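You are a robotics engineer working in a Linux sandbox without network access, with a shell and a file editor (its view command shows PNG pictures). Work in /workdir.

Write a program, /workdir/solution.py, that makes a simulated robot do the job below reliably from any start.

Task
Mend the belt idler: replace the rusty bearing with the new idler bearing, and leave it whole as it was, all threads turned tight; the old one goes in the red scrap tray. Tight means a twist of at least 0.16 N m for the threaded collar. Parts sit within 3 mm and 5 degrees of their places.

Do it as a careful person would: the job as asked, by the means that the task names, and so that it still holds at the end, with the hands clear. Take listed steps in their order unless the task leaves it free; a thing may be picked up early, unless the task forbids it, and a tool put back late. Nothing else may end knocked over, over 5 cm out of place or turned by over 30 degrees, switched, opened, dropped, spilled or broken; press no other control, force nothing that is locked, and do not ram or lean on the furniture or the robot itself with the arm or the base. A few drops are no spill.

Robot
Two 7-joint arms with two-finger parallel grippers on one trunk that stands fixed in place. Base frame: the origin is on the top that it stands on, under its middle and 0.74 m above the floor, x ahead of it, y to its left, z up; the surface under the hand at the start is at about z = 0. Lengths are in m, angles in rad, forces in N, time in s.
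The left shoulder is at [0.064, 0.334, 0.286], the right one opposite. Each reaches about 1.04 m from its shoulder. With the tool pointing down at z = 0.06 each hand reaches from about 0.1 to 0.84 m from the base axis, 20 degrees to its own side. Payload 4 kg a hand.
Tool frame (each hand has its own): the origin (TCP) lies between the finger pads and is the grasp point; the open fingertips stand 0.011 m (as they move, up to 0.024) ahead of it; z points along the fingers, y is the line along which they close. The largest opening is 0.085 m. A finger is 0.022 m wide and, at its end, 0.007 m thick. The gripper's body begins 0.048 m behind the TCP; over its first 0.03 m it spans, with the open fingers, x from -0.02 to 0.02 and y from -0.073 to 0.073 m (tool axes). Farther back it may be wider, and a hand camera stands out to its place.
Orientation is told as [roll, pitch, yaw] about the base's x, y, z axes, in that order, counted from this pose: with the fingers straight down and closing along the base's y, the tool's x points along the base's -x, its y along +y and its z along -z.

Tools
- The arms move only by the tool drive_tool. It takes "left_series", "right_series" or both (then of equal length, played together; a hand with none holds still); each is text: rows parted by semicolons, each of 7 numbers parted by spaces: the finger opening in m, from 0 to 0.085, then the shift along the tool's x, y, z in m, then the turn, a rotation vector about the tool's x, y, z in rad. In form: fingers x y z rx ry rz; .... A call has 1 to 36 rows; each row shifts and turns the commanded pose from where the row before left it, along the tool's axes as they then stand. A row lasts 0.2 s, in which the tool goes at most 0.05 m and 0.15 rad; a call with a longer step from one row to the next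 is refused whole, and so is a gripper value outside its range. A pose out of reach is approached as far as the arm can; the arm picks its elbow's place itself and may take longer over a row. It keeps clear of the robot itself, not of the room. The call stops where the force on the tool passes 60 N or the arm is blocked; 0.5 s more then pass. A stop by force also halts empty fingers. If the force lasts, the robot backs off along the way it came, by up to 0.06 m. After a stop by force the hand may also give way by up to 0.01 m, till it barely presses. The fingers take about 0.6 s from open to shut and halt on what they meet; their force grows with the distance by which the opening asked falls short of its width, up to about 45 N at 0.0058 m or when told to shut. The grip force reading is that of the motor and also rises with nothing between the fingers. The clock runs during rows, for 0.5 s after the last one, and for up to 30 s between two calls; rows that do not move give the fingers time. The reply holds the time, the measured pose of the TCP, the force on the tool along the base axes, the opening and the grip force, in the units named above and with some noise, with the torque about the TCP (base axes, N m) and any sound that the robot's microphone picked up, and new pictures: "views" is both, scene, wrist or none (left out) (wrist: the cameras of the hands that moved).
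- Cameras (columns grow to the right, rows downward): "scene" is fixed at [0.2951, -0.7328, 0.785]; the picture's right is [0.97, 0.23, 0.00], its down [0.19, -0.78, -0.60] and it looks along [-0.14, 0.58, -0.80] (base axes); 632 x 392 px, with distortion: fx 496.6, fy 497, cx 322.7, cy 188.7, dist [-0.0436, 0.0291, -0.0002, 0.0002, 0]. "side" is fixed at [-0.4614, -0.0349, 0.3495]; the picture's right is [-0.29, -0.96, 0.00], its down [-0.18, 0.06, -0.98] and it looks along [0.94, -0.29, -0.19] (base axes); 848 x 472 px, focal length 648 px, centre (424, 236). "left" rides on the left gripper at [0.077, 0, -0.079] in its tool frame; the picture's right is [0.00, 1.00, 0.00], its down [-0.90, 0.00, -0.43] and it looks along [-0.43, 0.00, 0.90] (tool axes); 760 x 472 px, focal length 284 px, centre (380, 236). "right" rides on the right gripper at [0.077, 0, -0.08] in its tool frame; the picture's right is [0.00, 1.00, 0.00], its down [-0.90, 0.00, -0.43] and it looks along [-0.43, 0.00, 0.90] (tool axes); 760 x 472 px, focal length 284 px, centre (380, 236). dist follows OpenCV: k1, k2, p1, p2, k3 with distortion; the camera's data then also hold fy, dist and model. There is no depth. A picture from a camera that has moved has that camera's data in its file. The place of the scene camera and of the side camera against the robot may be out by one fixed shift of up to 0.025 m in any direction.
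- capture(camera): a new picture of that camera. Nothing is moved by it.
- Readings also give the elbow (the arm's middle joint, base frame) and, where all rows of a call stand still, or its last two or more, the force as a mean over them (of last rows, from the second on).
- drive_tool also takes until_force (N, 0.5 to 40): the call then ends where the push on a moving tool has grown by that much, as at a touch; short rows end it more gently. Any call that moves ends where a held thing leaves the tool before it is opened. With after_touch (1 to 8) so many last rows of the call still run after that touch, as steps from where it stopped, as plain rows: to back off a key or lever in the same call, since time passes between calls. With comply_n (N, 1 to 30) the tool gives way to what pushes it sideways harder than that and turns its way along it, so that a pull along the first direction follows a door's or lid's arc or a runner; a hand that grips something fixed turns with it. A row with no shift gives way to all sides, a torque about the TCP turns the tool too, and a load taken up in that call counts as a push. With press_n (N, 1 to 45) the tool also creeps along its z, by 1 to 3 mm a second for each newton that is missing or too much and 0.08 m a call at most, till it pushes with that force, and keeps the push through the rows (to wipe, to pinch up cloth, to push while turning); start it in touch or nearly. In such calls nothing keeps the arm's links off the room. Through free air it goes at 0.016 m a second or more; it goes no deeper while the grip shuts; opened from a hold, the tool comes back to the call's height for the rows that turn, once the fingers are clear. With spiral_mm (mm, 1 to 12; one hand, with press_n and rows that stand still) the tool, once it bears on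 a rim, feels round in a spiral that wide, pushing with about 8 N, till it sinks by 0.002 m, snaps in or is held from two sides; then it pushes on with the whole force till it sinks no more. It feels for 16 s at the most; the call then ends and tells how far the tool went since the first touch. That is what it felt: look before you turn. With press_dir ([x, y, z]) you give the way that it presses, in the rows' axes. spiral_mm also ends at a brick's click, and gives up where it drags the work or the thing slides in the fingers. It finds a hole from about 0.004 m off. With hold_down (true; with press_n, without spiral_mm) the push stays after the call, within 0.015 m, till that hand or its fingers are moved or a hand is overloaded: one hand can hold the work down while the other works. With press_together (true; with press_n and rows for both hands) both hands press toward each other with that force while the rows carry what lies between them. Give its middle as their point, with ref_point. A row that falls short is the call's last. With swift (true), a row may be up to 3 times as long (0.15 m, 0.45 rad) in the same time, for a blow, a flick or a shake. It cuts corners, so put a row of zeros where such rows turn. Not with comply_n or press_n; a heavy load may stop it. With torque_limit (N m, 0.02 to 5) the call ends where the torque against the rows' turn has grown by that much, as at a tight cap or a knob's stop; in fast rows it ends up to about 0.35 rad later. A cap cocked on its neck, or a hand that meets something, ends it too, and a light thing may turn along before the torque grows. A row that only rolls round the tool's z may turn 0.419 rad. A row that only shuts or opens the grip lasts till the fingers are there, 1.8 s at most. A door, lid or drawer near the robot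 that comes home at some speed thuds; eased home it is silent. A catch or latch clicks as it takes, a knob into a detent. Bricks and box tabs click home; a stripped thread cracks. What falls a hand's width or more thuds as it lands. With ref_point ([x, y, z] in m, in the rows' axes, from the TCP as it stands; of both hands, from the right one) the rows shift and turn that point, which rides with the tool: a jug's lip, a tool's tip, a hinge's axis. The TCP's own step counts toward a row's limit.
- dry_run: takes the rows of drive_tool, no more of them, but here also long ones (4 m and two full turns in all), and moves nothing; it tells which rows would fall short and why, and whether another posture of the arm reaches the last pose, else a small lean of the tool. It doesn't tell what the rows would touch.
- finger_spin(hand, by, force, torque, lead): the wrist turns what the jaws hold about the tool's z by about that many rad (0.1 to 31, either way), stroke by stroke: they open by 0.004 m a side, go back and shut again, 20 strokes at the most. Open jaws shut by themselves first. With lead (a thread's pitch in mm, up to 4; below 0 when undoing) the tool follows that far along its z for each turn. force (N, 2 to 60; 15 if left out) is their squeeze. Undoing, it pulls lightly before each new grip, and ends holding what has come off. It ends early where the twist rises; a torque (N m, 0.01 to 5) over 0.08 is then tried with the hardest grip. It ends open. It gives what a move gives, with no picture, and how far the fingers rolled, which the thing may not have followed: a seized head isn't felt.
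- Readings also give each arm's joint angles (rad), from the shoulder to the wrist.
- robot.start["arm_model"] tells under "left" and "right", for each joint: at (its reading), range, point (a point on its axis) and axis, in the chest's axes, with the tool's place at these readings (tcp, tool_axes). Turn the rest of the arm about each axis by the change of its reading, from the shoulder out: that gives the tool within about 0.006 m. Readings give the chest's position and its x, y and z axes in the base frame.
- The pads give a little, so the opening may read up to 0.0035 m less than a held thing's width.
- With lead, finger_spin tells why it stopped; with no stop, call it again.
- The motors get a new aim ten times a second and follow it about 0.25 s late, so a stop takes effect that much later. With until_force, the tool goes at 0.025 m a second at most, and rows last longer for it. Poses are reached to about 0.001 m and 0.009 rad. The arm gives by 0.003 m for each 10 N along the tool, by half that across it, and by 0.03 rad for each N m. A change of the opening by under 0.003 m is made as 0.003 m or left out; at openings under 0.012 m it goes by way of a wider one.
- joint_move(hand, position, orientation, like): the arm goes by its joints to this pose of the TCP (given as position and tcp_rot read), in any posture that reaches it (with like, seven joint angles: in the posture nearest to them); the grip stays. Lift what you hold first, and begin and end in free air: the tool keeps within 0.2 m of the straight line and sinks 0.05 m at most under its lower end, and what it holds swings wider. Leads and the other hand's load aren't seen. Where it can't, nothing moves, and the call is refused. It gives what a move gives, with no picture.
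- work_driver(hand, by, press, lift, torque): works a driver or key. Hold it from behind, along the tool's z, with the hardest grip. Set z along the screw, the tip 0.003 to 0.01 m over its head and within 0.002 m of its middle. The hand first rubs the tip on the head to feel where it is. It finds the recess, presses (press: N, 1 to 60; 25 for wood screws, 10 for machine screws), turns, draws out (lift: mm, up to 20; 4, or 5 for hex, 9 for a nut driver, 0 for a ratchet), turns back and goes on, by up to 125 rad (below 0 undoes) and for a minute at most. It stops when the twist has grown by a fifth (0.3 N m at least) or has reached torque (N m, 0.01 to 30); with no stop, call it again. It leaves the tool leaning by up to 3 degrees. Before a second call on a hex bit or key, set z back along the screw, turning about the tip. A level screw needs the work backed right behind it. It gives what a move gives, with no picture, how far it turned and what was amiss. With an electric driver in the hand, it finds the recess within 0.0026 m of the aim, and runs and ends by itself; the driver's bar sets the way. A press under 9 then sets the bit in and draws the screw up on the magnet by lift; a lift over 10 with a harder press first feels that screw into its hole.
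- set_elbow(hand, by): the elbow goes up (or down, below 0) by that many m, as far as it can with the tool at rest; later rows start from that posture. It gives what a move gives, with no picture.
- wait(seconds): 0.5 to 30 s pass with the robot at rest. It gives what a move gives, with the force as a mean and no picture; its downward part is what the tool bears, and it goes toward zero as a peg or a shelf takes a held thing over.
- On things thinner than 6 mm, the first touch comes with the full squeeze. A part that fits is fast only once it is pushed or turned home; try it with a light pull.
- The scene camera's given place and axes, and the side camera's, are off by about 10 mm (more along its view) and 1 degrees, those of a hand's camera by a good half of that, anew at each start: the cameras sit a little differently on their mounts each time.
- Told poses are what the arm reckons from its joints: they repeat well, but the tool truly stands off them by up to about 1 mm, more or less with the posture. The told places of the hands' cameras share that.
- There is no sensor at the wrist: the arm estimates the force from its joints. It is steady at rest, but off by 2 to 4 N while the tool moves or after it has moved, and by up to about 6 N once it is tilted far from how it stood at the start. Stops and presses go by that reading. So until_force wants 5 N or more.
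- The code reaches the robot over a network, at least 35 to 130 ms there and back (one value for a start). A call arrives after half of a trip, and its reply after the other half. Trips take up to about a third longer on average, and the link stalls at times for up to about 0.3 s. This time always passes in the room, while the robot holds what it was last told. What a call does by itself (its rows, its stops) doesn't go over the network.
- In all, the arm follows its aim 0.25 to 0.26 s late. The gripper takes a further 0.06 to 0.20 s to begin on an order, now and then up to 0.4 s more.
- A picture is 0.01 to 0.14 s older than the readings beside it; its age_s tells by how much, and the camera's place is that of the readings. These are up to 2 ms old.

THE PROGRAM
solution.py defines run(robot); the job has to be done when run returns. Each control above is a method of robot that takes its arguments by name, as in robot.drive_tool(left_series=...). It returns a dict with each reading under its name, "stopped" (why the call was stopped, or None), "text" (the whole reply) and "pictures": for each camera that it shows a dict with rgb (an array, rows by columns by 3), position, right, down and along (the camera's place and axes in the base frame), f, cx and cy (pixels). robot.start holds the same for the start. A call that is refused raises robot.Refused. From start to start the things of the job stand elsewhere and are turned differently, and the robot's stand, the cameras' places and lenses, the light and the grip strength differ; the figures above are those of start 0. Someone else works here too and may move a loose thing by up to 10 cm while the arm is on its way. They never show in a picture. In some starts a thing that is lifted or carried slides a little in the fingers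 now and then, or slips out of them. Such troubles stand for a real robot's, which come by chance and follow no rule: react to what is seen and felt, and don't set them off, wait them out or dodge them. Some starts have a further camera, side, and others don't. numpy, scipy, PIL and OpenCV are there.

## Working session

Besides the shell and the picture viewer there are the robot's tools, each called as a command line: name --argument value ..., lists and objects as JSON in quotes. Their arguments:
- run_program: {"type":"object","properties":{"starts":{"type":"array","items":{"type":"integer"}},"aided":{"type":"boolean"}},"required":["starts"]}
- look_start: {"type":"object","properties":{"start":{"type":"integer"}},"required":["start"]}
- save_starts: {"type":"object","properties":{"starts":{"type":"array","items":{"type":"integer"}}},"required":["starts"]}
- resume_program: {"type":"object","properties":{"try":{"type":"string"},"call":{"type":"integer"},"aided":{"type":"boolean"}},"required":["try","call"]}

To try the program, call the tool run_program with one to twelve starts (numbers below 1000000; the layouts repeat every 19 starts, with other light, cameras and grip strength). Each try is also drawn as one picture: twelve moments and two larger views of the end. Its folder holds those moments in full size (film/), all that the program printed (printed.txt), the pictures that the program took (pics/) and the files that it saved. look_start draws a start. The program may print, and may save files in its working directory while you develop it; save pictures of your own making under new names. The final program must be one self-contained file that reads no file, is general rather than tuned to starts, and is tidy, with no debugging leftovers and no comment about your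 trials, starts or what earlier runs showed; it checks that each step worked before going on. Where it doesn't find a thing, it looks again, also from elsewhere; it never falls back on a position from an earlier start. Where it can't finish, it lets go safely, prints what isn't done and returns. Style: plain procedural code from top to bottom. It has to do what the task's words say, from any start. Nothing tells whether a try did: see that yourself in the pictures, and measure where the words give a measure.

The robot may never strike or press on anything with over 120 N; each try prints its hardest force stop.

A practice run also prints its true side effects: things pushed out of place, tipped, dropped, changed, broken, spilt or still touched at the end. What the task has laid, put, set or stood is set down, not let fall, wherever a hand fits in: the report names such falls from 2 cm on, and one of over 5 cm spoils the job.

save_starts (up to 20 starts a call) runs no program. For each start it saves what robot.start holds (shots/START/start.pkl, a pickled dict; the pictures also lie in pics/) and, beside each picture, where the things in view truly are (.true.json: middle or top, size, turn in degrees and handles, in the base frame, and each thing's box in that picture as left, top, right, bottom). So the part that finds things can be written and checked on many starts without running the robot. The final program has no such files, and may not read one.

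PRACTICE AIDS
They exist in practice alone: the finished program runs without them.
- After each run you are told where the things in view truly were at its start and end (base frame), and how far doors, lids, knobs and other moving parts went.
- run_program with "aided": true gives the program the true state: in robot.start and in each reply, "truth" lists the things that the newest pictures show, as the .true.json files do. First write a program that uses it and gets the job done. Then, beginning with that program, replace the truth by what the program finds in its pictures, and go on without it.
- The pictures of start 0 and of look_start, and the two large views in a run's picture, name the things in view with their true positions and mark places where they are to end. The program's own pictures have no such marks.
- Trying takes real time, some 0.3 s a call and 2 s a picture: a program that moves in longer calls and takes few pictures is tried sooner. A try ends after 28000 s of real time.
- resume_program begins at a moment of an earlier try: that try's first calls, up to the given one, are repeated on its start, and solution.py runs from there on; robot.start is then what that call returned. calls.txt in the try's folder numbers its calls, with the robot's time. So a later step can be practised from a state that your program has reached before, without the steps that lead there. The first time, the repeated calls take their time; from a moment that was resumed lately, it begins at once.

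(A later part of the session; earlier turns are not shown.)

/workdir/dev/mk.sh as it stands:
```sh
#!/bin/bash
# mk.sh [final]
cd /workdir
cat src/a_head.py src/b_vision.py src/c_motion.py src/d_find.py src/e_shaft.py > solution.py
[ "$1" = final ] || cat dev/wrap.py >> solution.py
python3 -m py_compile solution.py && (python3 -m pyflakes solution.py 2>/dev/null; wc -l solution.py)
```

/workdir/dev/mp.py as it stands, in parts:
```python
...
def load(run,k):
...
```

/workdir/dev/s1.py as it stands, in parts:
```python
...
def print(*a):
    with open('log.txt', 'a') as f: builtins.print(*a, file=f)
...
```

```bash
cd /workdir && sed -n '755,850p' runs/042_start116/log.txt | cut -c1-190; echo; sed -n '275,296p;825,840p' runs/042_start125/log.txt | cut -c1-150
```

```text
EXP drop threaded collar off 0.022 idl(200 64 8|0) pul(180 160 64|0) idl(180 160 80|0) col(366 108 7|0) cap(272 32 8|0) rus(180 160 48|0) tra(163 -78 14|0)
> search collar [0.3587 0.1046]
  > find collar [0.3587 0.1046]
    #552 r t823 357.6 105.1 310.0 y-2.17 l0.00 w2.8 F 0 0 0 T-0.06 o85.2/0    
    #553 r t824 358.5 104.1 309.5 y-2.17 l0.00 w2.8 F 0 1 0 T-0.04 o85.2/0    
    #554 pic 79 idl(200 64 8|0) pul(180 160 64|0) idl(180 160 80|0) col(366 108 7|0) cap(272 32 8|0) rus(180 160 48|0) tra(163 -78 14|0)
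    #556 r t830 366.8 108.6 144.1 y1.77 l-0.00 w0.6 F 1 -0 -0 T0.05 o85.2/0    
    #557 r t831 367.0 108.7 144.9 y1.76 l0.00 w0.6 F -0 -0 -0 T0.02 o85.2/0    
    #558 pic 80 idl(200 64 8|0) pul(180 160 64|0) idl(180 160 80|0) col(366 108 7|0) cap(272 32 8|0) rus(180 160 48|0) tra(163 -78 14|0)
    #560 r t836 367.5 108.9 148.0 y-2.95 l0.01 w2.0 F 1 -1 0 T0.06 o85.2/0    
    #561 r t837 366.7 107.9 149.6 y-2.95 l0.01 w2.0 F 1 -1 -0 T0.01 o85.2/0    
    #562 pic 81 idl(200 64 8|0) pul(180 160 64|0) idl(180 160 80|0) col(366 108 7|0) cap(272 32 8|0) rus(180 160 48|0) tra(163 -78 14|0)
    #564 r t842 367.4 107.8 143.6 y-1.39 l0.00 w3.4 F 0 0 -1 T0.07 o85.2/0    
    #565 r t844 367.2 108.3 144.1 y-1.39 l0.00 w3.7 F 0 -1 -0 T-0.06 o85.2/0 {'hand': 'right', 'by': 0.2}   
    #566 r t845 366.7 107.9 144.1 y-1.39 l0.00 w3.7 F 0 -1 0 T-0.06 o85.2/0    
    #567 pic 82 idl(200 64 8|0) pul(180 160 64|0) idl(180 160 80|0) col(366 108 7|0) cap(272 32 8|0) rus(180 160 48|0) tra(163 -78 14|0)
    #569 r t850 367.8 108.5 84.8 y0.18 l-0.00 w5.1 F 1 -2 -0 T0.04 o85.2/0    
    #570 r t852 367.6 108.3 85.4 y0.18 l-0.01 w5.4 F 1 -0 0 T0.04 o85.2/0 {'hand': 'right', 'by': 0.2}   
    #571 r t853 367.5 108.3 85.1 y0.18 l-0.00 w5.4 F 1 -0 0 T0.03 o85.2/0    
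    #572 pic 83 idl(200 64 8|0) pul(180 160 64|0) idl(180 160 80|0) col(366 108 7|0) cap(272 32 8|0) rus(180 160 48|0) tra(163 -78 14|0)
    > pose_of collar (view,view,view,..4) [0.3671 0.1082]
    < pose_of ([0.3661 0.1082],[0.0000 0.0000 1.0000],0.6799147) 
    > collar_top (view,view,view,..4) [0.3661 0.1082]
    < collar_top [0.0000 0.0000 1.0000] 
  < find ([0.3661 0.1082],[0.0000 0.0000 1.0000]) 
< search None 
> fetch collar
  > take collar
  < take None idl(200 64 8|0) pul(180 160 64|0) idl(180 160 80|0) col(366 108 7|0) cap(272 32 8|0) rus(180 160 48|0) tra(163 -78 14|0)
  > shift_out collar [0.3661 0.1082] [0.0000 0.0000 1.0000]
    #574 r t858 361.9 107.6 80.2 y0.00 l0.00 w5.2 F 1 -1 0 T-0.06 o46.4/0    
    #575 r t858 361.5 108.9 81.5 y0.01 l0.00 w5.2 F 1 -1 0 T-0.01 o46.4/0    
    > pick right collar [0.3621 0.1082 0.0262 0.0000 0.0000]
      #576 r t859 362.3 108.5 47.2 y-0.00 l0.01 w5.2 F -1 -1 -1 T0.03 o46.4/0    
      #577 r t861 361.8 107.3 25.4 y-0.01 l-0.00 w5.2 F -1 -1 1 T0.00 o46.4/0 {'until_force': 8}   
      #578 r t862 362.0 107.3 25.8 y0.01 l-0.00 w5.2 F -2 -2 1 T-0.05 o29.6/45    
      #579 r t863 361.9 107.5 65.9 y0.01 l-0.00 w5.2 F -0 -0 -4 T-0.02 o29.6/44    
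    < pick True 
    > park right collar 0.0000
      > put right collar [0.2720 0.1200] 0.0000
        > hover right collar [0.2720 0.1200] 0.0000 collar
          #581 r t865 358.0 108.1 217.1 y-0.20 l0.00 w5.1 F 1 -2 -0 T-0.04 o0.0/32  the held thing left the tool; the commanded pose i ['heard: thud'] 
        < hover None 
      < put False idl(200 64 8|0) pul(180 160 64|0) idl(180 160 80|0) col(383 115 14|59) cap(272 32 8|0) rus(180 160 48|0) tra(163 -78 14|0)
    < park False 
  < shift_out [0.0000 0.0000 1.0000] 
  > search collar [0.3580 0.1081]
    > find collar [0.3580 0.1081]
      #583 r t870 357.9 108.7 310.2 y-2.15 l0.00 w3.3 F 0 -3 -1 T0.11 o84.8/0    
      #584 r t871 358.1 107.4 309.4 y-2.16 l-0.01 w3.3 F 2 -2 -0 T0.06 o84.8/0    
      #585 pic 84 idl(200 64 8|0) pul(180 160 64|0) idl(180 160 80|0) col(383 115 14|59) cap(272 32 8|0) rus(180 160 48|0) tra(163 -78 14|0)
      #587 r t876 358.1 107.3 310.3 y-0.10 l-0.00 w5.2 F 0 -1 -0 T0.15 o84.8/0    
      #588 r t877 358.0 109.1 309.0 y-0.10 l-0.00 w5.2 F 0 -2 -0 T0.06 o84.8/0    
      #589 pic 85 idl(200 64 8|0) pul(180 160 64|0) idl(180 160 80|0) col(383 115 14|59) cap(272 32 8|0) rus(180 160 48|0) tra(163 -78 14|0)
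      #591 r t886 382.8 114.4 245.3 y1.75 l0.00 w1.2 F 0 1 1 T-0.11 o84.8/0    
      #592 r t887 383.0 114.9 181.7 y1.75 l0.00 w1.2 F 1 0 0 T0.04 o85.2/0    
      #593 r t888 383.4 114.8 182.0 y1.74 l-0.00 w1.0 F -0 -1 1 T-0.11 o84.8/0 {'hand': 'right', 'by': 0.2}   
      #594 r t889 382.9 114.9 180.5 y1.74 l0.01 w1.0 F -1 -2 1 T-0.02 o84.8/0    
      #595 pic 86 idl(200 64 8|0) pul(180 160 64|0) idl(180 160 80|0) col(383 115 14|59) cap(272 32 8|0) rus(180 160 48|0) tra(163 -78 14|0)
      #597 r t894 384.1 116.2 185.8 y-2.97 l0.00 w2.4 F 1 -2 -0 T-0.01 o85.2/0    
      #598 r t895 383.3 114.8 185.6 y-2.97 l0.00 w2.4 F 1 -2 -0 T-0.02 o84.8/0    
      #599 pic 87 idl(200 64 8|0) pul(180 160 64|0) idl(180 160 80|0) col(383 115 14|59) cap(272 32 8|0) rus(180 160 48|0) tra(163 -78 14|0)
      #601 r t899 384.2 116.1 180.7 y-1.40 l0.00 w3.8 F -0 1 2 T-0.02 o85.2/0    
      #602 r t900 383.0 115.2 181.4 y-1.39 l-0.01 w3.8 F 0 -0 3 T-0.01 o84.8/0    
      #603 pic 88 idl(200 64 8|0) pul(180 160 64|0) idl(180 160 80|0) col(383 115 14|59) cap(272 32 8|0) rus(180 160 48|0) tra(163 -78 14|0)
      #605 r t905 384.2 115.4 84.9 y0.17 l-0.00 w5.1 F 0 -0 -1 T0.04 o85.2/0    
      #606 r t907 383.9 115.5 84.9 y0.17 l-0.00 w5.3 F 1 0 -2 T0.01 o84.8/0 {'hand': 'right', 'by': 0.2}   
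      #607 r t908 384.0 115.3 84.7 y0.17 l-0.00 w5.3 F 1 0 -2 T0.02 o84.8/0    
      #608 pic 89 idl(200 64 8|0) pul(180 160 64|0) idl(180 160 80|0) col(383 115 14|59) cap(272 32 8|0) rus(180 160 48|0) tra(163 -78 14|0)
      > pose_of collar (view,view,view,..4) [0.3835 0.1155]
      < pose_of ([0.3845 0.1140],[0.0000 0.0000 -1.0000],0.17176501) 
      #610 r t918 358.8 109.4 296.2 y2.35 l0.00 w1.6 F 1 -0 -1 T0.08 o84.8/0    
      #611 r t919 357.5 108.9 309.9 y2.08 l0.00 w1.4 F -0 -2 -2 T-0.01 o84.8/0    
      #612 r t920 358.4 108.4 309.7 y2.09 l0.00 w1.4 F -0 -1 -2 T0.01 o84.8/0    
      #613 pic 90 idl(200 64 8|0) pul(180 160 64|0) idl(180 160 80|0) col(383 115 14|59) cap(272 32 8|0) rus(180 160 48|0) tra(163 -78 14|0)
      #615 r t923 224.3 219.0 118.3 y2.07 l0.00 w1.1 F -1 -0 0 T-0.05 o84.8/0    
      #616 r t924 226.5 220.7 117.6 y2.07 l-0.00 w1.1 F -1 -1 0 T0.07 o84.8/0    
      #617 pic 91 idl(200 64 8|0) pul(180 160 64|0) idl(180 160 80|0) col(383 115 14|59) cap(272 32 8|0) rus(180 160 48|0) tra(163 -78 14|0)
      #619 r t928 225.4 220.2 85.0 y-2.63 l0.00 w2.5 F -1 -1 -1 T0.03 o84.8/0    
      #620 r t929 225.4 220.1 84.9 y-2.63 l0.00 w2.5 F -1 -1 -1 T0.04 o84.8/0    
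      #621 pic 92 idl(200 64 8|0) pul(180 160 64|0) idl(180 160 80|0) col(383 115 14|59) cap(272 32 8|0) rus(180 160 48|0) tra(163 -78 14|0)
      #623 r t933 226.2 219.6 117.3 y-1.07 l-0.00 w3.8 F -2 -1 0 T-0.16 o85.2/0    
      #624 r t934 226.4 219.4 117.4 y-1.07 l-0.00 w3.8 F -2 -1 -0 T-0.16 o84.8/0    
      #625 pic 93 idl(200 64 8|0) pul(180 160 64|0) idl(180 160 80|0) col(383 115 14|59) cap(272 32 8|0) rus(180 160 48|0) tra(163 -78 14|0)
      #627 r t938 225.5 221.3 85.0 y0.51 l0.00 w5.2 F 1 -2 1 T0.10 o84.8/0    
      #628 r t939 225.4 220.1 84.8 y0.51 l-0.00 w5.2 F 1 -0 0 T0.10 o84.8/0    
      #629 pic 94 idl(200 64 8|0) pul(180 160 64|0) idl(180 160 80|0) col(383 115 14|59) cap(272 32 8|0) rus(180 160 48|0) tra(163 -78 14|0)
      > pose_of collar (view,view,view,..4) [0.2260 0.2201]
      < pose_of ([0.2200 0.2246],[0.0000 0.0000 -1.0000],0.36086622) 
      > collar_top (view,view,view,..4) [0.2200 0.2246]
      < collar_top None 
    < find ([0.2200 0.2246],None) 
    > shift_out collar [0.2200 0.2246] [0.0000 0.0000 1.0000]
      #631 r t943 236.2 224.3 84.4 y0.00 l0.50 w5.1 F 1 2 2 T-0.11 o46.0/0    
      #632 r t944 236.1 224.7 84.4 y-0.01 l0.50 w5.1 F 0 2 2 T-0.15 o46.0/0    
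      > pick right collar [0.2358 0.2246 0.0292 0.0000 0.5000]

  #206 l t309 234.9 -33.3 24.6 y-2.67 l1.00 w2.8 F 3 1 4 T-0.06 o29.7/36 {'until_force': 8} the force on the tool changed by as much as was as  
  #207 l t311 234.9 -33.2 24.5 y-2.67 l1.00 w2.8 F 3 1 3 T-0.06 o46.5/0    
  #208 l t313 235.0 -32.4 67.8 y-2.67 l1.00 w2.8 F 2 -0 -0 T0.05 o46.5/0    
< put True idl(324 -253 8|0) pul(226 -255 64|0) idl(226 -255 80|0) col(253 -24 7|0) cap(276 -312 8|0) rus(226 -255 48|0) tra(365 -424 14|0)
#209 pic 25 idl(324 -253 8|0) pul(226 -255 64|0) idl(226 -255 80|0) col(253 -24 7|0) cap(276 -312 8|0) rus(226 -255 48|0) tra(365 -424 14|0)
EXP drop threaded collar off 0.023 idl(324 -253 8|0) pul(226 -255 64|0) idl(226 -255 80|0) col(253 -24 7|0) cap(276 -312 8|0) rus(226 -255 48|0) tra(3
> search collar [0.2467 -0.0270]
  > find collar [0.2467 -0.0270]
    > unfold left
      #210 l t316 234.8 -33.0 361.0 y-2.67 l1.00 w2.3 F 2 -0 -1 T0.26 o46.5/0    
    < unfold None 
    #212 l t321 247.1 -27.1 309.5 y2.04 l0.00 w0.2 F 0 -2 -0 T-0.06 o85.1/0    
    #213 l t322 247.1 -27.0 309.5 y2.04 l0.00 w0.2 F 1 -2 -0 T-0.04 o85.1/0 {'hand': 'left', 'by': 0.2}   
    #214 l t322 246.8 -26.8 309.8 y2.04 l-0.00 w0.2 F 1 -2 -0 T-0.02 o85.1/0    
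    #215 pic 26 idl(324 -253 8|0) pul(226 -255 64|0) idl(226 -255 80|0) col(253 -24 7|0) cap(276 -312 8|0) rus(226 -255 48|0) tra(365 -424 14|0)
    > unfold left
      #216 l t324 246.7 -26.6 360.3 y2.04 l-0.00 w0.2 F -0 -1 -1 T-0.18 o85.1/0    
      #217 l t339 246.9 -27.1 359.8 y2.04 l0.00 w3.2 F -0 -3 -1 T0.00 o85.1/0 {'hand': 'left', 'position': [0.2467, -0.026600000000000013, 0.36], 'ori
    < unfold None 
    #219 l t344 252.2 -24.2 172.0 y-0.29 l-0.00 w1.1 F 2 -1 -0 T-0.06 o85.1/0    
    #220 l t345 253.2 -24.7 172.3 y-0.29 l-0.00 w1.1 F 0 -2 -1 T-0.02 o85.1/0    
    #221 pic 27 idl(324 -253 8|0) pul(226 -255 64|0) idl(226 -255 80|0) col(253 -24 7|0) cap(276 -312 8|0) rus(226 -255 48|0) tra(365 -424 14|0)
          #583 l t884 261.4 -171.4 185.6 y1.63 l0.81 w2.0 F 5 -2 -11 T-0.38 o17.1/37  the arm was blocked (upper arm on something outsid  
          #584 l t886 263.1 -172.0 188.3 y1.61 l0.81 w2.0 F 4 -0 -4 T-0.29 o17.1/37  the arm was blocked (upper arm on something outsid  
        < hover None 
      < put False idl(320 -245 8|0) pul(226 -255 64|0) idl(226 -255 80|0) col(272 -156 7|0) cap(265 -186 176|32) rus(226 -255 48|0) tra(365 -424 14|0)
      > put left cap [0.3160 -0.2960] 1.0000
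        > hover left cap [0.3160 -0.2960] 1.0000 cap
          > unfold left
            #585 l t888 262.7 -171.8 361.0 y1.60 l0.82 w2.2 F 1 -2 -2 T-0.24 o17.1/37    
            #586 l t893 263.0 -172.1 359.7 y1.94 l-0.00 w3.2 F 1 -2 -0 T-0.18 o17.1/37 {'hand': 'left', 'position': [0.26269999999999993, -0.171799999
          < unfold None 
        < hover None 
      < put False idl(320 -245 8|0) pul(226 -255 64|0) idl(226 -255 80|0) col(272 -156 7|0) cap(263 -173 341|79) rus(226 -255 48|0) tra(365 -424 14|0)
      > put left cap [0.2120 -0.0760] 1.0000
        > hover left cap [0.2120 -0.0760] 1.0000 cap
          #588 l t899 198.5 -77.3 68.3 y-3.01 l1.00 w6.0 F 5 -2 -1 T0.36 o16.8/37    
          #589 l t900 198.5 -77.3 68.1 y-3.00 l1.00 w6.0 F 5 -1 -1 T0.22 o16.8/36 {'hand': 'left', 'by': 0.2}   
```

```bash
cd /workdir && sed -n '808,826p' runs/042_start125/log.txt | cut -c1-200; grep -n "^58[0-6]" runs/042_start125/calls.txt | cut -c1-400; ls runs/042_start125; grep -l "blocked" runs/0[2-4]*/log.txt | head -30
```

```text
    #574 l t872 246.9 -31.1 96.2 y0.39 l-0.20 w2.1 F 1 -2 -0 T0.13 o32.8/0    
    #575 l t874 247.9 -31.4 75.1 y0.39 l-0.20 w2.1 F 1 -1 -1 T-0.01 o32.8/0    
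    #576 l t874 247.9 -31.5 75.3 y0.39 l-0.20 w2.1 F 1 -1 -1 T-0.03 o32.8/0 {'hand': 'left', 'by': 0.2}   
    #577 l t875 247.1 -30.9 76.6 y0.39 l-0.20 w2.1 F 2 -2 -2 T0.02 o32.8/0    
    > pick left cap [0.2473 -0.0314 0.0279 0.3927 -0.2000]
      #578 l t876 246.6 -32.1 48.0 y0.39 l-0.20 w2.2 F 2 -1 -1 T0.03 o32.8/0    
      #579 l t878 247.8 -31.1 27.8 y0.39 l-0.20 w2.2 F 2 -1 -0 T-0.03 o32.8/0 {'until_force': 8}   
      #580 l t879 247.8 -31.0 27.8 y0.40 l-0.20 w2.2 F 2 -1 -1 T0.07 o17.1/37    
      #581 l t880 247.3 -31.5 68.4 y0.40 l-0.20 w2.1 F 2 -0 -5 T-0.05 o17.1/37    
    < pick True 
    > park left cap 1.0000
      > put left cap [0.2880 -0.3080] 1.0000
        > hover left cap [0.2880 -0.3080] 1.0000 cap
        < hover None 
      < put False idl(320 -245 8|0) pul(226 -255 64|0) idl(226 -255 80|0) col(272 -156 7|0) cap(250 -31 49|90) rus(226 -255 48|0) tra(365 -424 14|0)
      > put left cap [0.2760 -0.2080] 1.0000
        > hover left cap [0.2760 -0.2080] 1.0000 cap
          #583 l t884 261.4 -171.4 185.6 y1.63 l0.81 w2.0 F 5 -2 -11 T-0.38 o17.1/37  the arm was blocked (upper arm on something outsid  
          #584 l t886 263.1 -172.0 188.3 y1.61 l0.81 w2.0 F 4 -0 -4 T-0.29 o17.1/37  the arm was blocked (upper arm on something outsid  
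580:580 878.9 s drive_tool
581:581 880.1 s drive_tool
582:582 880.4 s dry_run
583:583 884.4 s drive_tool
584:584 885.5 s drive_tool
585:585 888.0 s drive_tool
586:586 892.6 s joint_move
calls.txt
film
film.png
log.txt
pics
printed.txt
solution.py
views.pkl
runs/021_start5/log.txt
runs/023_start42/log.txt
runs/023_start55/log.txt
runs/024_start41/log.txt
runs/026_start51/log.txt
runs/027_start61/log.txt
runs/027_start62/log.txt
runs/027_start64/log.txt
runs/039_start100/log.txt
runs/039_start125/log.txt
runs/042_start125/log.txt
```

```bash
cd /workdir && grep -H "blocked" runs/0[2-4]*/log.txt | sed 's/  */ /g' | cut -c1-190; ls runs/042_start125/film; python3 - <<'E'
import pickle
s=pickle.load(open('/workdir/shots/0/start.pkl','rb'))
for h in ('left',):
    m=s['arm_model'][h]
    print(m)
E
```

```text
runs/021_start5/log.txt: #215 l t350 48.1 -211.9 259.8 y-0.48 l-0.01 w1.3 F -1 -1 -0 T-0.03 o85.2/0 the arm was blocked (arm near the other arm); the 
runs/023_start42/log.txt: #208 l t342 209.2 -95.0 102.3 y1.42 l0.71 w2.5 F 0 1 -0 T-0.11 o16.8/45 the arm was blocked (upper arm on something outsid 
runs/023_start42/log.txt: #213 l t345 195.6 -73.5 107.4 y1.24 l0.90 w3.0 F 2 0 1 T-0.25 o16.8/45 the arm was blocked (upper arm on something outsid 
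runs/023_start42/log.txt: #221 l t351 194.5 -92.6 135.7 y1.15 l1.00 w3.2 F 3 3 1 T-0.51 o16.8/45 the arm was blocked (upper arm on something outsid 
runs/023_start55/log.txt:#247 r t396 74.0 105.2 65.5 y2.42 l1.00 w0.3 F -2 5 0 T0.01 o85.2/0 the arm was blocked (arm near the robot's body); t 
runs/024_start41/log.txt: #252 r t392 117.9 201.5 248.0 y-2.83 l0.73 w1.0 F -2 1 -2 T-0.12 o84.8/0 the arm was blocked (arm near the other arm); the 
runs/024_start41/log.txt: #311 r t464 117.8 196.6 224.3 y-3.06 l0.76 w0.9 F -0 2 0 T-0.23 o84.8/0 the arm was blocked (arm near the other arm); the 
runs/024_start41/log.txt: #418 r t589 118.2 207.1 195.7 y-2.80 l0.70 w0.9 F -2 2 -2 T-0.22 o85.1/0 the arm was blocked (arm near the other arm); the 
runs/026_start51/log.txt: #784 r t1059 551.3 -647.8 340.5 y2.87 l0.02 w3.3 F 1 -2 1 T0.07 o82.8/0 the arm was blocked (hand on something outside); t 
runs/026_start51/log.txt: #786 r t1063 571.4 -560.7 318.3 y-1.64 l0.00 w4.8 F 0 -2 0 T0.09 o84.8/0 the arm was blocked; the commanded pose is now the 
runs/026_start51/log.txt: #789 r t1065 565.9 -562.1 317.5 y-1.64 l-0.01 w4.9 F 1 -0 0 T0.15 o84.8/0 the arm was blocked (hand on something outside); t 
runs/026_start51/log.txt: #791 r t1068 553.5 -533.0 335.1 y-2.67 l-0.03 w3.9 F 3 2 3 T-0.01 o84.8/0 the arm was blocked; the commanded pose is now the 
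runs/026_start51/log.txt: #826 r t1116 560.5 -365.6 333.5 y2.38 l-0.08 w2.5 F 0 -3 1 T0.07 o84.8/0 the arm was blocked (hand on something outside); t 
runs/026_start51/log.txt: #829 r t1118 547.5 -379.3 341.6 y2.58 l-0.14 w2.7 F 1 -1 -0 T-0.01 o84.8/0 the arm was blocked (hand on something outside); t 
runs/026_start51/log.txt: #831 r t1121 539.5 -364.1 334.4 y3.00 l-0.10 w3.0 F 0 -0 7 T-0.11 o85.3/1 the arm was blocked (hand on something outside); t 
runs/026_start51/log.txt: #834 r t1125 539.2 -351.6 323.8 y3.13 l-0.12 w3.1 F -0 0 2 T-0.01 o85.3/0 the arm was blocked (hand on something outside); t 
runs/026_start51/log.txt: #841 r t1134 571.6 -370.5 323.1 y-1.24 l0.03 w5.0 F 1 -3 0 T0.08 o84.8/0 the arm was blocked (forearm on something outside) 
runs/026_start51/log.txt: #844 r t1138 575.0 -352.8 317.5 y-1.08 l0.02 w5.1 F 2 -1 -1 T0.12 o84.8/0 the arm was blocked (forearm on something outside) 
runs/026_start51/log.txt: #849 r t1144 548.6 -323.5 343.4 y-2.80 l-0.05 w3.4 F -0 -2 2 T0.06 o84.8/0 the arm was blocked (hand on something outside); t 
runs/026_start51/log.txt: #851 r t1148 571.1 -321.8 323.2 y1.43 l-0.01 w1.6 F 0 -1 2 T0.11 o84.8/0 the arm was blocked (hand on something outside); t 
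runs/026_start51/log.txt: #854 r t1152 576.2 -338.1 317.8 y1.06 l0.01 w1.3 F 1 -0 0 T0.08 o84.8/0 the arm was blocked (hand on something outside); t 
runs/026_start51/log.txt: #893 r t1217 552.6 -170.4 321.5 y2.56 l-0.07 w2.3 F 4 -3 3 T0.03 o85.3/0 the arm was blocked (hand on something outside); t 
runs/026_start51/log.txt: #896 r t1220 539.4 -191.0 330.4 y2.79 l-0.14 w2.6 F 2 -2 2 T-0.02 o84.8/0 the arm was blocked (hand on something outside); t 
runs/026_start51/log.txt: #910 r t1227 546.1 -113.0 358.1 y3.13 l-0.03 w2.8 F -1 0 1 T0.14 o84.8/0 the arm was blocked (hand on something outside); t 
runs/026_start51/log.txt: #912 r t1230 572.0 -147.1 326.0 y1.60 l0.01 w1.4 F 1 -2 -1 T0.05 o84.8/0 the arm was blocked (hand on something outside); t 
runs/026_start51/log.txt: #915 r t1234 570.7 -174.9 319.6 y1.38 l0.01 w1.3 F 3 -1 1 T-0.02 o84.8/0 the arm was blocked (forearm on something outside) 
runs/026_start51/log.txt: #977 r t1327 561.0 -79.4 341.0 y-2.59 l0.02 w3.2 F 2 -4 -1 T0.00 o84.8/0 the arm was blocked; the commanded pose is now the 
runs/026_start51/log.txt: #983 r t1333 597.5 -4.3 324.8 y-0.62 l0.00 w5.0 F 2 0 -2 T0.44 o84.8/0 the arm was blocked (hand on something outside); t 
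runs/026_start51/log.txt: #985 r t1338 601.5 14.4 348.9 y-0.57 l-0.06 w5.2 F -9 3 6 T0.11 o84.8/0 the arm was blocked (hand on something outside); t 
runs/026_start51/log.txt: #988 r t1343 569.6 -23.6 298.4 y-0.53 l0.06 w5.4 F 1 -1 -0 T0.07 o84.8/0 the arm was blocked (forearm on something outside) 
runs/026_start51/log.txt: #990 r t1348 560.2 71.0 313.8 y-3.04 l0.11 w2.9 F 1 1 -1 T0.14 o84.8/0 the arm was blocked (hand on something outside); t 
runs/026_start51/log.txt: #993 r t1354 576.8 76.9 326.0 y1.92 l-0.10 w1.4 F -5 -5 -1 T-0.18 o84.0/0 the arm was blocked (hand on something outside); t 
runs/026_start51/log.txt: #995 r t1361 573.6 -7.0 317.8 y1.64 l0.05 w0.8 F -5 -4 -1 T-0.20 o84.0/0 the arm was blocked (hand on something outside); t 
runs/026_start51/log.txt: #998 r t1373 572.9 -9.6 323.9 y1.61 l0.03 w1.1 F -6 -4 -0 T-0.24 o84.0/0 the arm was blocked (hand on something outside); t 
runs/026_start51/log.txt: #1206 l t1589 551.7 -17.5 319.2 y2.57 l-0.07 w3.4 F 0 -2 1 T0.06 o85.3/0 the arm was blocked (hand on something outside); t 
runs/027_start61/log.txt: #617 r t1000 832.2 -248.4 110.2 y-2.38 l0.50 w4.2 F 2 -2 4 T0.27 o51.2/0 the arm was blocked (hand on something outside); t 
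runs/027_start62/log.txt: #1465 r t1602 369.2 158.5 326.6 y-0.63 l0.03 w4.6 F -4 -5 4 T-0.26 o84.4/0 the arm was blocked; the commanded pose is now the 
runs/027_start62/log.txt: #1467 r t1606 360.3 185.8 316.3 y-0.02 l0.04 w5.3 F -4 -7 2 T-0.13 o84.8/0 the arm was blocked (forearm on something outside) 
runs/027_start62/log.txt: #1469 r t1611 358.8 188.1 315.2 y-0.01 l0.03 w5.2 F -3 -6 3 T-0.11 o84.8/0 the arm was blocked (forearm on something outside) 
runs/027_start62/log.txt: #1471 r t1615 282.1 217.1 340.4 y-2.08 l0.01 w3.1 F 0 1 -1 T-0.02 o85.2/0 the arm was blocked (hand on something outside); t 
runs/027_start62/log.txt: #1476 r t1622 335.2 190.7 324.9 y2.19 l0.03 w1.3 F -3 -4 1 T-0.35 o84.4/0 the arm was blocked (hand on something outside); t 
runs/027_start62/log.txt: #1478 r t1627 343.3 186.5 322.1 y2.14 l-0.01 w1.3 F -10 1 2 T-0.13 o81.6/0 the arm was blocked (hand on something outside); t 
runs/027_start62/log.txt: #6890 r t7371 212.1 178.0 233.7 y-2.02 l-0.14 w3.1 F -1 -8 11 T-0.07 o83.6/0 the arm was blocked (hand on something outside); t 
runs/027_start62/log.txt: #6893 r t7374 209.1 179.0 234.2 y-1.90 l-0.22 w3.2 F -1 -5 6 T0.06 o85.2/0 the arm was blocked (hand on something outside); t 
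runs/027_start62/log.txt: #6895 r t7377 194.0 169.1 224.4 y-1.88 l-0.22 w3.1 F -1 -7 5 T-0.76 o85.2/1 the arm was blocked (hand on something outside); t 
runs/027_start62/log.txt: #6897 r t7381 191.9 170.6 223.8 y-1.88 l-0.21 w3.2 F -4 -7 6 T-0.51 o85.2/0 the arm was blocked (hand on something outside); t 
runs/027_start62/log.txt: #6902 r t7386 200.1 124.7 222.3 y-0.20 l-0.05 w4.6 F -5 -9 7 T-0.17 o84.4/0 the arm was blocked (hand on something outside); t 
runs/027_start62/log.txt: #6904 r t7390 214.6 137.2 240.5 y-0.07 l-0.06 w4.2 F -1 -12 8 T-0.33 o84.0/0 the arm was blocked (hand on something outside); t 
runs/027_start64/log.txt: #634 r t917 168.0 103.8 287.9 y2.84 l0.07 w1.6 F -2 2 -1 T-0.03 o85.3/0 the arm was blocked (hand on the other arm); the c 
runs/039_start100/log.txt: #371 l t490 95.3 -188.8 226.2 y-3.04 l0.79 w5.5 F -2 -2 -1 T-0.03 o85.3/0 the arm was blocked (arm near the other arm); the 
runs/039_start100/log.txt: #603 l t774 95.4 -190.4 232.0 y-3.04 l0.78 w5.5 F -4 -1 -1 T-0.17 o85.3/0 the arm was blocked (arm near the other arm); the 
runs/039_start125/log.txt: #215 l t314 235.4 -3.3 280.7 y1.61 l0.01 w0.1 F 0 -2 -0 T-0.19 o85.1/0 the arm was blocked (upper arm on something outsid 
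runs/039_start125/log.txt: #216 l t316 233.4 -4.0 289.7 y1.70 l0.01 w0.2 F 2 -0 -1 T-0.11 o85.1/0 the arm was blocked (upper arm on something outsid 
runs/039_start125/log.txt: #218 l t317 232.2 -4.8 288.4 y1.81 l0.02 w0.3 F 0 -2 -1 T0.02 o85.1/0 the arm was blocked (upper arm on something outsid 
runs/039_start125/log.txt: #219 l t319 229.7 -5.9 291.9 y1.78 l0.03 w0.3 F 0 -0 -1 T-0.12 o85.1/0 the arm was blocked (upper arm on something outsid 
runs/039_start125/log.txt: #272 l t351 295.2 0.9 311.3 y-2.18 l0.01 w2.3 F -2 -2 -0 T0.05 o85.1/0 the arm was blocked (upper arm on something outsid 
runs/039_start125/log.txt: #275 l t359 293.5 76.1 309.4 y-1.37 l-0.01 w2.9 F 2 -1 -1 T-0.08 o85.1/0 the arm was blocked; the commanded pose is now the 
runs/039_start125/log.txt: #321 l t384 33.4 100.7 308.1 y-0.60 l-0.01 w4.6 F 2 -2 -2 T-0.06 o85.1/0 the arm was blocked (upper arm on something outsid 
runs/039_start125/log.txt: #391 l t444 260.3 156.1 357.7 y2.43 l0.01 w0.4 F 0 -1 -2 T-0.04 o85.1/0 the arm was blocked (upper arm on something outsid 
runs/039_start125/log.txt: #392 l t447 329.7 83.2 352.8 y3.00 l0.02 w0.9 F 2 -2 -2 T-0.09 o85.1/0 the arm was blocked (upper arm on something outsid 
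runs/039_start125/log.txt: #395 l t452 258.4 154.1 358.7 y2.42 l0.01 w0.3 F 1 -2 -1 T-0.06 o85.1/0 the arm was blocked (upper arm on something outsid 
runs/039_start125/log.txt: #399 l t458 258.2 152.8 359.4 y2.43 l0.01 w0.3 F 2 -1 -1 T0.00 o85.1/0 the arm was blocked (upper arm on something outsid 
runs/039_start125/log.txt: #403 r t468 249.0 -17.5 305.6 y-2.18 l0.01 w3.2 F -0 0 2 T-0.04 o85.1/0 the arm was blocked (hand on the other arm); the c 
runs/039_start125/log.txt: #410 r t488 216.9 11.4 309.4 y-2.88 l0.08 w2.1 F -2 4 3 T0.36 o85.1/0 the arm was blocked (hand on the other arm); the c 
runs/039_start125/log.txt: #411 r t494 246.3 -22.4 301.6 y-2.15 l0.04 w3.2 F 0 -3 -0 T-0.05 o85.1/0 the arm was blocked (hand on the other arm); the c 
runs/039_start125/log.txt: #490 l t587 236.8 -31.5 150.4 y1.36 l-0.01 w0.1 F 2 -2 -2 T0.11 o85.1/0 the arm was blocked (upper arm on something outsid 
runs/039_start125/log.txt: #511 l t615 279.2 -144.0 70.4 y1.62 l0.34 w0.6 F 4 -2 -5 T-0.12 o30.0/37 the arm was blocked (upper arm on something outsid 
runs/039_start125/log.txt: #668 l t786 231.7 -149.6 66.5 y1.33 l0.12 w0.4 F 1 -2 -1 T0.01 o16.8/37 the arm was blocked (forearm on something outside) 
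runs/039_start125/log.txt: #671 l t788 230.5 -132.3 65.1 y1.11 l0.06 w0.2 F 2 -2 -1 T-0.08 o16.8/37 the arm was blocked (forearm on something outside) 
runs/039_start125/log.txt: #674 l t791 232.8 -124.8 64.8 y1.13 l0.04 w0.2 F -1 -2 -1 T-0.27 o16.8/37 the arm was blocked (forearm on something outside) 
runs/039_start125/log.txt: #678 l t793 228.4 -119.6 64.9 y1.15 l0.04 w0.2 F 1 0 -3 T0.00 o16.8/37 the arm was blocked (forearm on something outside) 
runs/039_start125/log.txt: #682 l t796 220.2 -119.2 63.2 y1.17 l0.05 w0.3 F 1 -1 -3 T-0.16 o16.8/37 the arm was blocked (forearm on something outside) 
runs/039_start125/log.txt: #685 l t798 228.7 -120.9 64.7 y1.12 l0.04 w0.2 F 2 -2 -1 T0.03 o16.8/37 the arm was blocked (forearm on something outside) 
runs/039_start125/log.txt: #688 l t802 224.8 -134.0 64.3 y1.13 l0.04 w0.2 F 2 -2 -2 T0.02 o16.8/37 the arm was blocked (forearm on something outside) 
runs/039_start125/log.txt: #691 l t804 234.4 -122.8 65.1 y1.12 l0.03 w0.2 F -0 -1 -3 T-0.07 o16.8/37 the arm was blocked (forearm on something outside) 
runs/039_start125/log.txt: #694 l t806 228.3 -130.3 64.5 y1.16 l0.06 w0.2 F 0 -1 -3 T-0.04 o16.8/37 the arm was blocked (forearm on something outside) 
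runs/039_start125/log.txt: #697 l t809 223.8 -123.9 64.9 y1.15 l0.05 w0.2 F 0 -2 -2 T-0.12 o16.8/37 the arm was blocked (forearm on something outside) 
runs/039_start125/log.txt: #700 l t811 232.9 -133.9 64.1 y1.11 l0.06 w0.2 F -1 -2 -1 T-0.01 o16.8/36 the arm was blocked (forearm on something outside) 
runs/039_start125/log.txt: #703 l t814 236.0 -125.5 65.1 y1.11 l0.03 w0.2 F 1 -3 1 T-0.02 o16.8/36 the arm was blocked (forearm on something outside) 
runs/039_start125/log.txt: #707 l t816 235.5 -121.6 65.2 y1.10 l0.02 w0.2 F 0 -1 -2 T0.06 o16.8/37 the arm was blocked (forearm on something outside) 
runs/039_start125/log.txt: #711 l t818 233.3 -120.8 64.2 y1.12 l0.02 w0.2 F 2 -2 -1 T-0.09 o16.8/37 the arm was blocked (forearm on something outside) 
runs/039_start125/log.txt: #714 l t821 237.2 -128.7 66.9 y1.11 l0.04 w0.2 F -0 -0 -2 T-0.12 o16.8/37 the arm was blocked (forearm on something outside) 
runs/039_start125/log.txt: #718 l t823 230.1 -124.5 66.8 y1.11 l0.04 w0.2 F 1 -2 -1 T-0.08 o16.8/37 the arm was blocked (forearm on something outside) 
runs/039_start125/log.txt: #725 l t826 233.0 -117.1 67.8 y1.13 l0.01 w0.2 F -2 -1 -2 T0.08 o16.8/37 the arm was blocked (forearm on something outside) 
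runs/039_start125/log.txt: #728 l t829 232.7 -118.2 69.3 y1.14 l0.02 w0.2 F -1 -2 -2 T0.02 o16.8/37 the arm was blocked (forearm on something outside) 
runs/039_start125/log.txt: #738 l t833 235.6 -147.9 65.7 y1.33 l0.10 w0.4 F 1 -2 -2 T-0.22 o16.8/37 the arm was blocked (forearm on something outside) 
runs/039_start125/log.txt: #741 l t836 237.3 -129.9 70.1 y1.12 l0.04 w0.2 F -1 -2 -1 T-0.09 o16.8/37 the arm was blocked (forearm on something outside) 
runs/039_start125/log.txt: #744 l t838 237.7 -126.3 69.2 y1.11 l0.03 w0.2 F 1 -2 -1 T0.10 o16.8/37 the arm was blocked (forearm on something outside) 
runs/039_start125/log.txt: #747 l t840 241.1 -129.1 69.1 y1.13 l0.03 w0.2 F 1 -2 -1 T-0.07 o16.8/37 the arm was blocked (forearm on something outside) 
runs/039_start125/log.txt: #750 l t843 234.4 -116.1 70.2 y1.17 l0.01 w0.2 F 2 -2 -3 T-0.02 o16.8/36 the arm was blocked (forearm on something outside) 
runs/039_start125/log.txt: #753 l t845 231.1 -123.5 71.6 y1.16 l0.04 w0.2 F 2 -1 -1 T-0.09 o16.8/37 the arm was blocked (forearm on something outside) 
runs/039_start125/log.txt: #756 l t847 228.3 -119.9 70.8 y1.16 l0.04 w0.2 F 1 -0 -3 T-0.06 o16.8/37 the arm was blocked (upper arm on something outsid 
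runs/039_start125/log.txt: #759 l t850 236.0 -116.7 69.5 y1.14 l0.01 w0.2 F 1 -2 -2 T-0.16 o16.8/37 the arm was blocked (forearm on something outside) 
runs/039_start125/log.txt: #762 l t852 241.1 -126.9 70.0 y1.13 l0.03 w0.2 F 1 -2 -2 T-0.16 o16.8/37 the arm was blocked (forearm on something outside) 
runs/039_start125/log.txt: #765 l t854 240.5 -126.5 70.4 y1.15 l0.03 w0.2 F 0 -2 -2 T-0.05 o16.8/37 the arm was blocked (forearm on something outside) 
runs/039_start125/log.txt: #769 l t857 238.9 -117.8 69.4 y1.12 l0.01 w0.2 F 2 1 -1 T-0.01 o16.8/37 the arm was blocked (forearm on something outside) 
runs/039_start125/log.txt: #772 l t859 240.8 -120.5 70.0 y1.13 l0.02 w0.2 F 0 -2 -1 T-0.03 o16.8/37 the arm was blocked (forearm on something outside) 
runs/039_start125/log.txt: #776 l t862 240.1 -117.3 69.2 y1.13 l0.01 w0.2 F 0 -1 -3 T-0.09 o16.8/37 the arm was blocked (forearm on something outside) 
runs/039_start125/log.txt: #780 l t864 241.7 -116.9 69.6 y1.12 l0.00 w0.2 F -0 0 -2 T-0.05 o16.8/37 the arm was blocked (forearm on something outside) 
runs/039_start125/log.txt: #783 l t866 240.6 -121.1 69.8 y1.11 l0.02 w0.1 F -1 -1 -2 T-0.11 o16.8/37 the arm was blocked (forearm on something outside) 
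runs/039_start125/log.txt: #786 l t869 241.4 -117.3 69.9 y1.11 l0.01 w0.1 F 0 -2 1 T-0.13 o16.8/36 the arm was blocked (upper arm on something outsid 
runs/039_start125/log.txt: #977 l t1019 282.6 -95.9 151.9 y1.44 l-0.01 w0.1 F 2 -1 0 T-0.18 o85.1/0 the arm was blocked; the commanded pose is now the 
runs/039_start125/log.txt: #978 l t1020 288.2 -90.3 162.3 y1.51 l-0.01 w0.2 F 1 -1 -0 T-0.06 o85.1/0 the arm was blocked (upper arm on something outsid 
runs/039_start125/log.txt: #980 l t1021 283.5 -95.7 173.2 y1.52 l0.01 w0.2 F 1 -2 -3 T0.02 o85.1/0 the arm was blocked (upper arm on something outsid 
runs/039_start125/log.txt: #981 l t1024 285.2 -94.1 169.6 y1.60 l0.00 w0.3 F 2 -2 -2 T-0.10 o85.1/0 the arm was blocked (upper arm on something outsid 
runs/039_start125/log.txt: #1117 l t1124 223.1 -49.9 306.1 y-2.86 l0.00 w2.1 F -1 -2 -2 T-0.17 o85.1/0 the arm was blocked (upper arm on something outsid 
runs/039_start125/log.txt: #1125 l t1134 220.9 -51.9 304.4 y-2.84 l0.00 w2.1 F 0 -0 -2 T-0.09 o85.1/0 the arm was blocked (upper arm on something outsid 
runs/039_start125/log.txt: #1133 l t1144 231.0 -41.5 309.9 y-2.91 l0.01 w2.0 F 0 -1 -2 T-0.11 o85.1/0 the arm was blocked (upper arm on something outsid 
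runs/039_start125/log.txt: #1316 l t1414 228.9 -11.4 149.6 y-0.10 l-0.03 w1.7 F -0 -1 -1 T0.05 o84.8/0 the arm was blocked (upper arm on something outsid 
runs/042_start125/log.txt: #583 l t884 261.4 -171.4 185.6 y1.63 l0.81 w2.0 F 5 -2 -11 T-0.38 o17.1/37 the arm was blocked (upper arm on something outsid 
runs/042_start125/log.txt: #584 l t886 263.1 -172.0 188.3 y1.61 l0.81 w2.0 F 4 -0 -4 T-0.29 o17.1/37 the arm was blocked (upper arm on something outsid 
00_0s.png
01_38s.png
02_76s.png
03_101s.png
04_149s.png
05_217s.png
06_303s.png
07_424s.png
08_593s.png
09_704s.png
10_823s.png
11_968s.png
{'at': [0.73286, 0.54, 0.03979, 0.94824, -0.02077, 1.65318, 2.44032], 'range': [[-3.05433, 3.05433], [-2.19911, 2.19911], [-3.05433, 3.05433], [0.03491, 2.53073], [-3.05433, 3.05433], [-2.04204, 2.04204], [-3.05433, 3.05433]], 'point': [[0.06, 0.33, -0.1283], [0.0636, 0.334, 0.0], [0.1482, 0.2664, 0.1805], [0.2245, 0.1891, 0.3608], [0.3792, 0.0504, 0.378], [0.4598, -0.0178, 0.3867], [0.4598, -0.018, 0.2193]], 'axis': [[0.0, 0.0, -1.0], [0.669, 0.7433, 0.0], [0.3821, -0.3439, 0.8577], [0.6432, 0.7655, 0.0204], [0.7619, -0.6424, 0.0829], [0.6446, 0.7645, -0.0002], [0.0003, -0.0005, -1.0]], 'slides': [False, False, False, False, False, False, False], 'tcp': [0.4598, -0.0181, 0.0772], 'tool_axes': [[-1.0, -0.0007, -0.0003], [-0.0007, 1.0, -0.0005], [0.0003, -0.0005, -1.0]]}
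```

View /workdir/runs/042_start125/film.png

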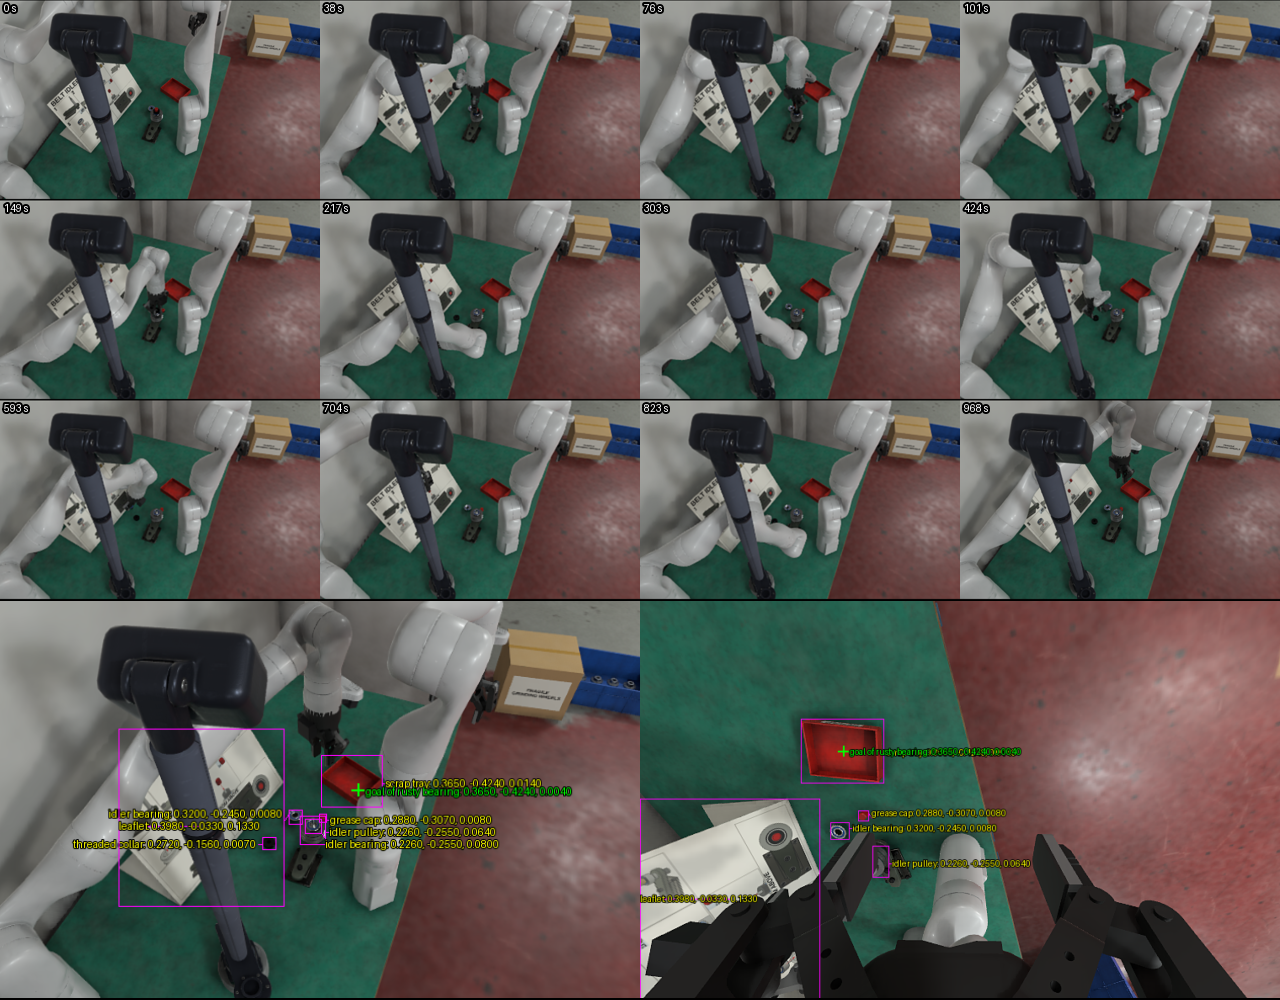

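```bash
cd /workdir && cp solution.py dev/sol_042.py && dev/mk.sh final && cat >> solution.py <<'E'


def run(robot):
    r = robot.start
    for k in ('left_position', 'left_tcp_rot', 'left_joint angles', 'left_elbow', 'right_elbow', 'stopped'):
        print(k, r[k])
    for cam in ('scene', 'side'):
        try:
            robot.capture(camera=cam)
        except robot.Refused:
            pass
E
```

```text
1164 solution.py
```

resume_program --try "042_start125" --call 583 --aided true

```text
start 125: the program ran to its end; ended at 880 s after 2 calls; force stops 0; side effects: none; picture: runs/043_start125/film.png
truly, at the start (base frame, m): idler bearing middle [0.306, -0.261, 0.008], turned 138.0 degrees; idler pulley middle [0.226, -0.255, 0.064], turned -45.0 degrees; idler bearing middle [0.226, -0.255, 0.08], turned -45.0 degrees; threaded collar middle [0.226, -0.255, 0.095], turned -45.0 degrees; grease cap middle [0.226, -0.255, 0.111], turned -45.0 degrees; rusty bearing middle [0.226, -0.255, 0.048], turned -45.0 degrees; red scrap tray top [0.365, -0.424, 0.004], turned 24.0 degrees; leaflet middle [0.397, -0.033, 0.133], turned -55.0 degrees; scrap tray middle [0.365, -0.424, 0.014], turned 24.0 degrees
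truly, at the end (base frame, m): idler bearing middle [0.319, -0.243, 0.008], turned 160.0 degrees; idler pulley middle [0.226, -0.255, 0.064], turned -45.0 degrees; idler bearing middle [0.226, -0.255, 0.08], turned -45.0 degrees; threaded collar middle [0.271, -0.157, 0.007], turned -143.0 degrees; grease cap middle [0.23, -0.043, 0.008], turned -25.0 degrees; rusty bearing middle [0.226, -0.255, 0.048], turned -45.0 degrees; red scrap tray top [0.365, -0.424, 0.004], turned 24.0 degrees; leaflet middle [0.398, -0.033, 0.133], turned -55.0 degrees; scrap tray middle [0.365, -0.424, 0.014], turned 24.0 degrees
left_position [0.2702, -0.1647, 0.1786]
left_tcp_rot [-0.018, 0.784, 1.66]
left_joint angles [0.337, 0.618, -0.895, 2.161, -0.599, -0.213, 1.159]
left_elbow [0.289, 0.258, 0.632]
right_elbow [-0.0129, -0.3228, 0.6999]
stopped stopped in row 15 (left hand): the arm was blocked (upper arm on something outside); the commanded pose is now the measured one
```

```bash
cd /workdir && cat > dev/t25.py <<'E'
import numpy as np
def wrist(r,z,twist,lean):
    yaw=np.pi+twist
    t=np.array([-np.sin(lean)*np.cos(yaw),-np.sin(lean)*np.sin(yaw),-np.cos(lean)])
    W=np.array([r,0,z-0.286])-0.31*t; d=np.linalg.norm(W)
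    if not 0.255<d<0.71: return None
    a=np.arccos((0.421**2+d*d-0.314**2)/(2*0.421*d)); h=np.hypot(*W[:2]); e=np.arctan2(W[2],h)+a
    u=np.array([*W[:2]/h,0]); E=0.421*(np.cos(e)*u+np.array([0,0,np.sin(e)])); f=(W-E)/0.314
    n=np.cross([0,0,1],u); b=np.cross(n,f)
    return np.arccos(f@t),np.arctan2(t@n,t@b)
for r in (0.25,0.3,0.35,0.4,0.45,0.5,0.55,0.6,0.65):
    print(r,' | '.join('%.2f: %s'%(tw,'   --    ' if wrist(r,0.03,tw,1) is None else '%.1f %5.1f'%wrist(r,0.03,tw,1)) for tw in (0.9,1.35,1.6,1.85,2.1,2.35,2.6)))
E
python3 dev/t25.py
```

```text
0.25 0.90:    --     | 1.35: 0.9   0.9 | 1.60: 1.0   0.7 | 1.85: 1.1   0.6 | 2.10: 1.2   0.4 | 2.35: 1.3   0.3 | 2.60: 1.4   0.2
0.3 0.90: 0.9   1.5 | 1.35: 1.0   1.0 | 1.60: 1.1   0.8 | 1.85: 1.2   0.6 | 2.10: 1.3   0.5 | 2.35: 1.4   0.4 | 2.60: 1.5   0.2
0.35 0.90: 1.0   1.6 | 1.35: 1.1   1.0 | 1.60: 1.2   0.8 | 1.85: 1.3   0.6 | 2.10: 1.4   0.5 | 2.35: 1.6   0.4 | 2.60: 1.7   0.3
0.4 0.90: 1.0   1.6 | 1.35: 1.1   1.0 | 1.60: 1.2   0.8 | 1.85: 1.4   0.7 | 2.10: 1.5   0.5 | 2.35: 1.7   0.4 | 2.60: 1.8   0.3
0.45 0.90: 1.0   1.6 | 1.35: 1.1   1.1 | 1.60: 1.3   0.8 | 1.85: 1.5   0.7 | 2.10: 1.7   0.6 | 2.35: 1.8   0.4 | 2.60: 2.0   0.3
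0.5 0.90: 1.0   1.6 | 1.35: 1.2   1.1 | 1.60: 1.4   0.9 | 1.85: 1.6   0.7 | 2.10: 1.8   0.6 | 2.35:    --     | 2.60:    --    
0.55 0.90: 1.0   1.6 | 1.35: 1.2   1.0 | 1.60: 1.4   0.9 | 1.85: 1.7   0.7 | 2.10:    --     | 2.35:    --     | 2.60:    --    
0.6 0.90: 1.0   1.6 | 1.35: 1.3   1.0 | 1.60: 1.5   0.9 | 1.85:    --     | 2.10:    --     | 2.35:    --     | 2.60:    --    
0.65 0.90: 0.9   1.5 | 1.35: 1.3   1.0 | 1.60:    --     | 1.85:    --     | 2.10:    --     | 2.35:    --     | 2.60:    --    
```

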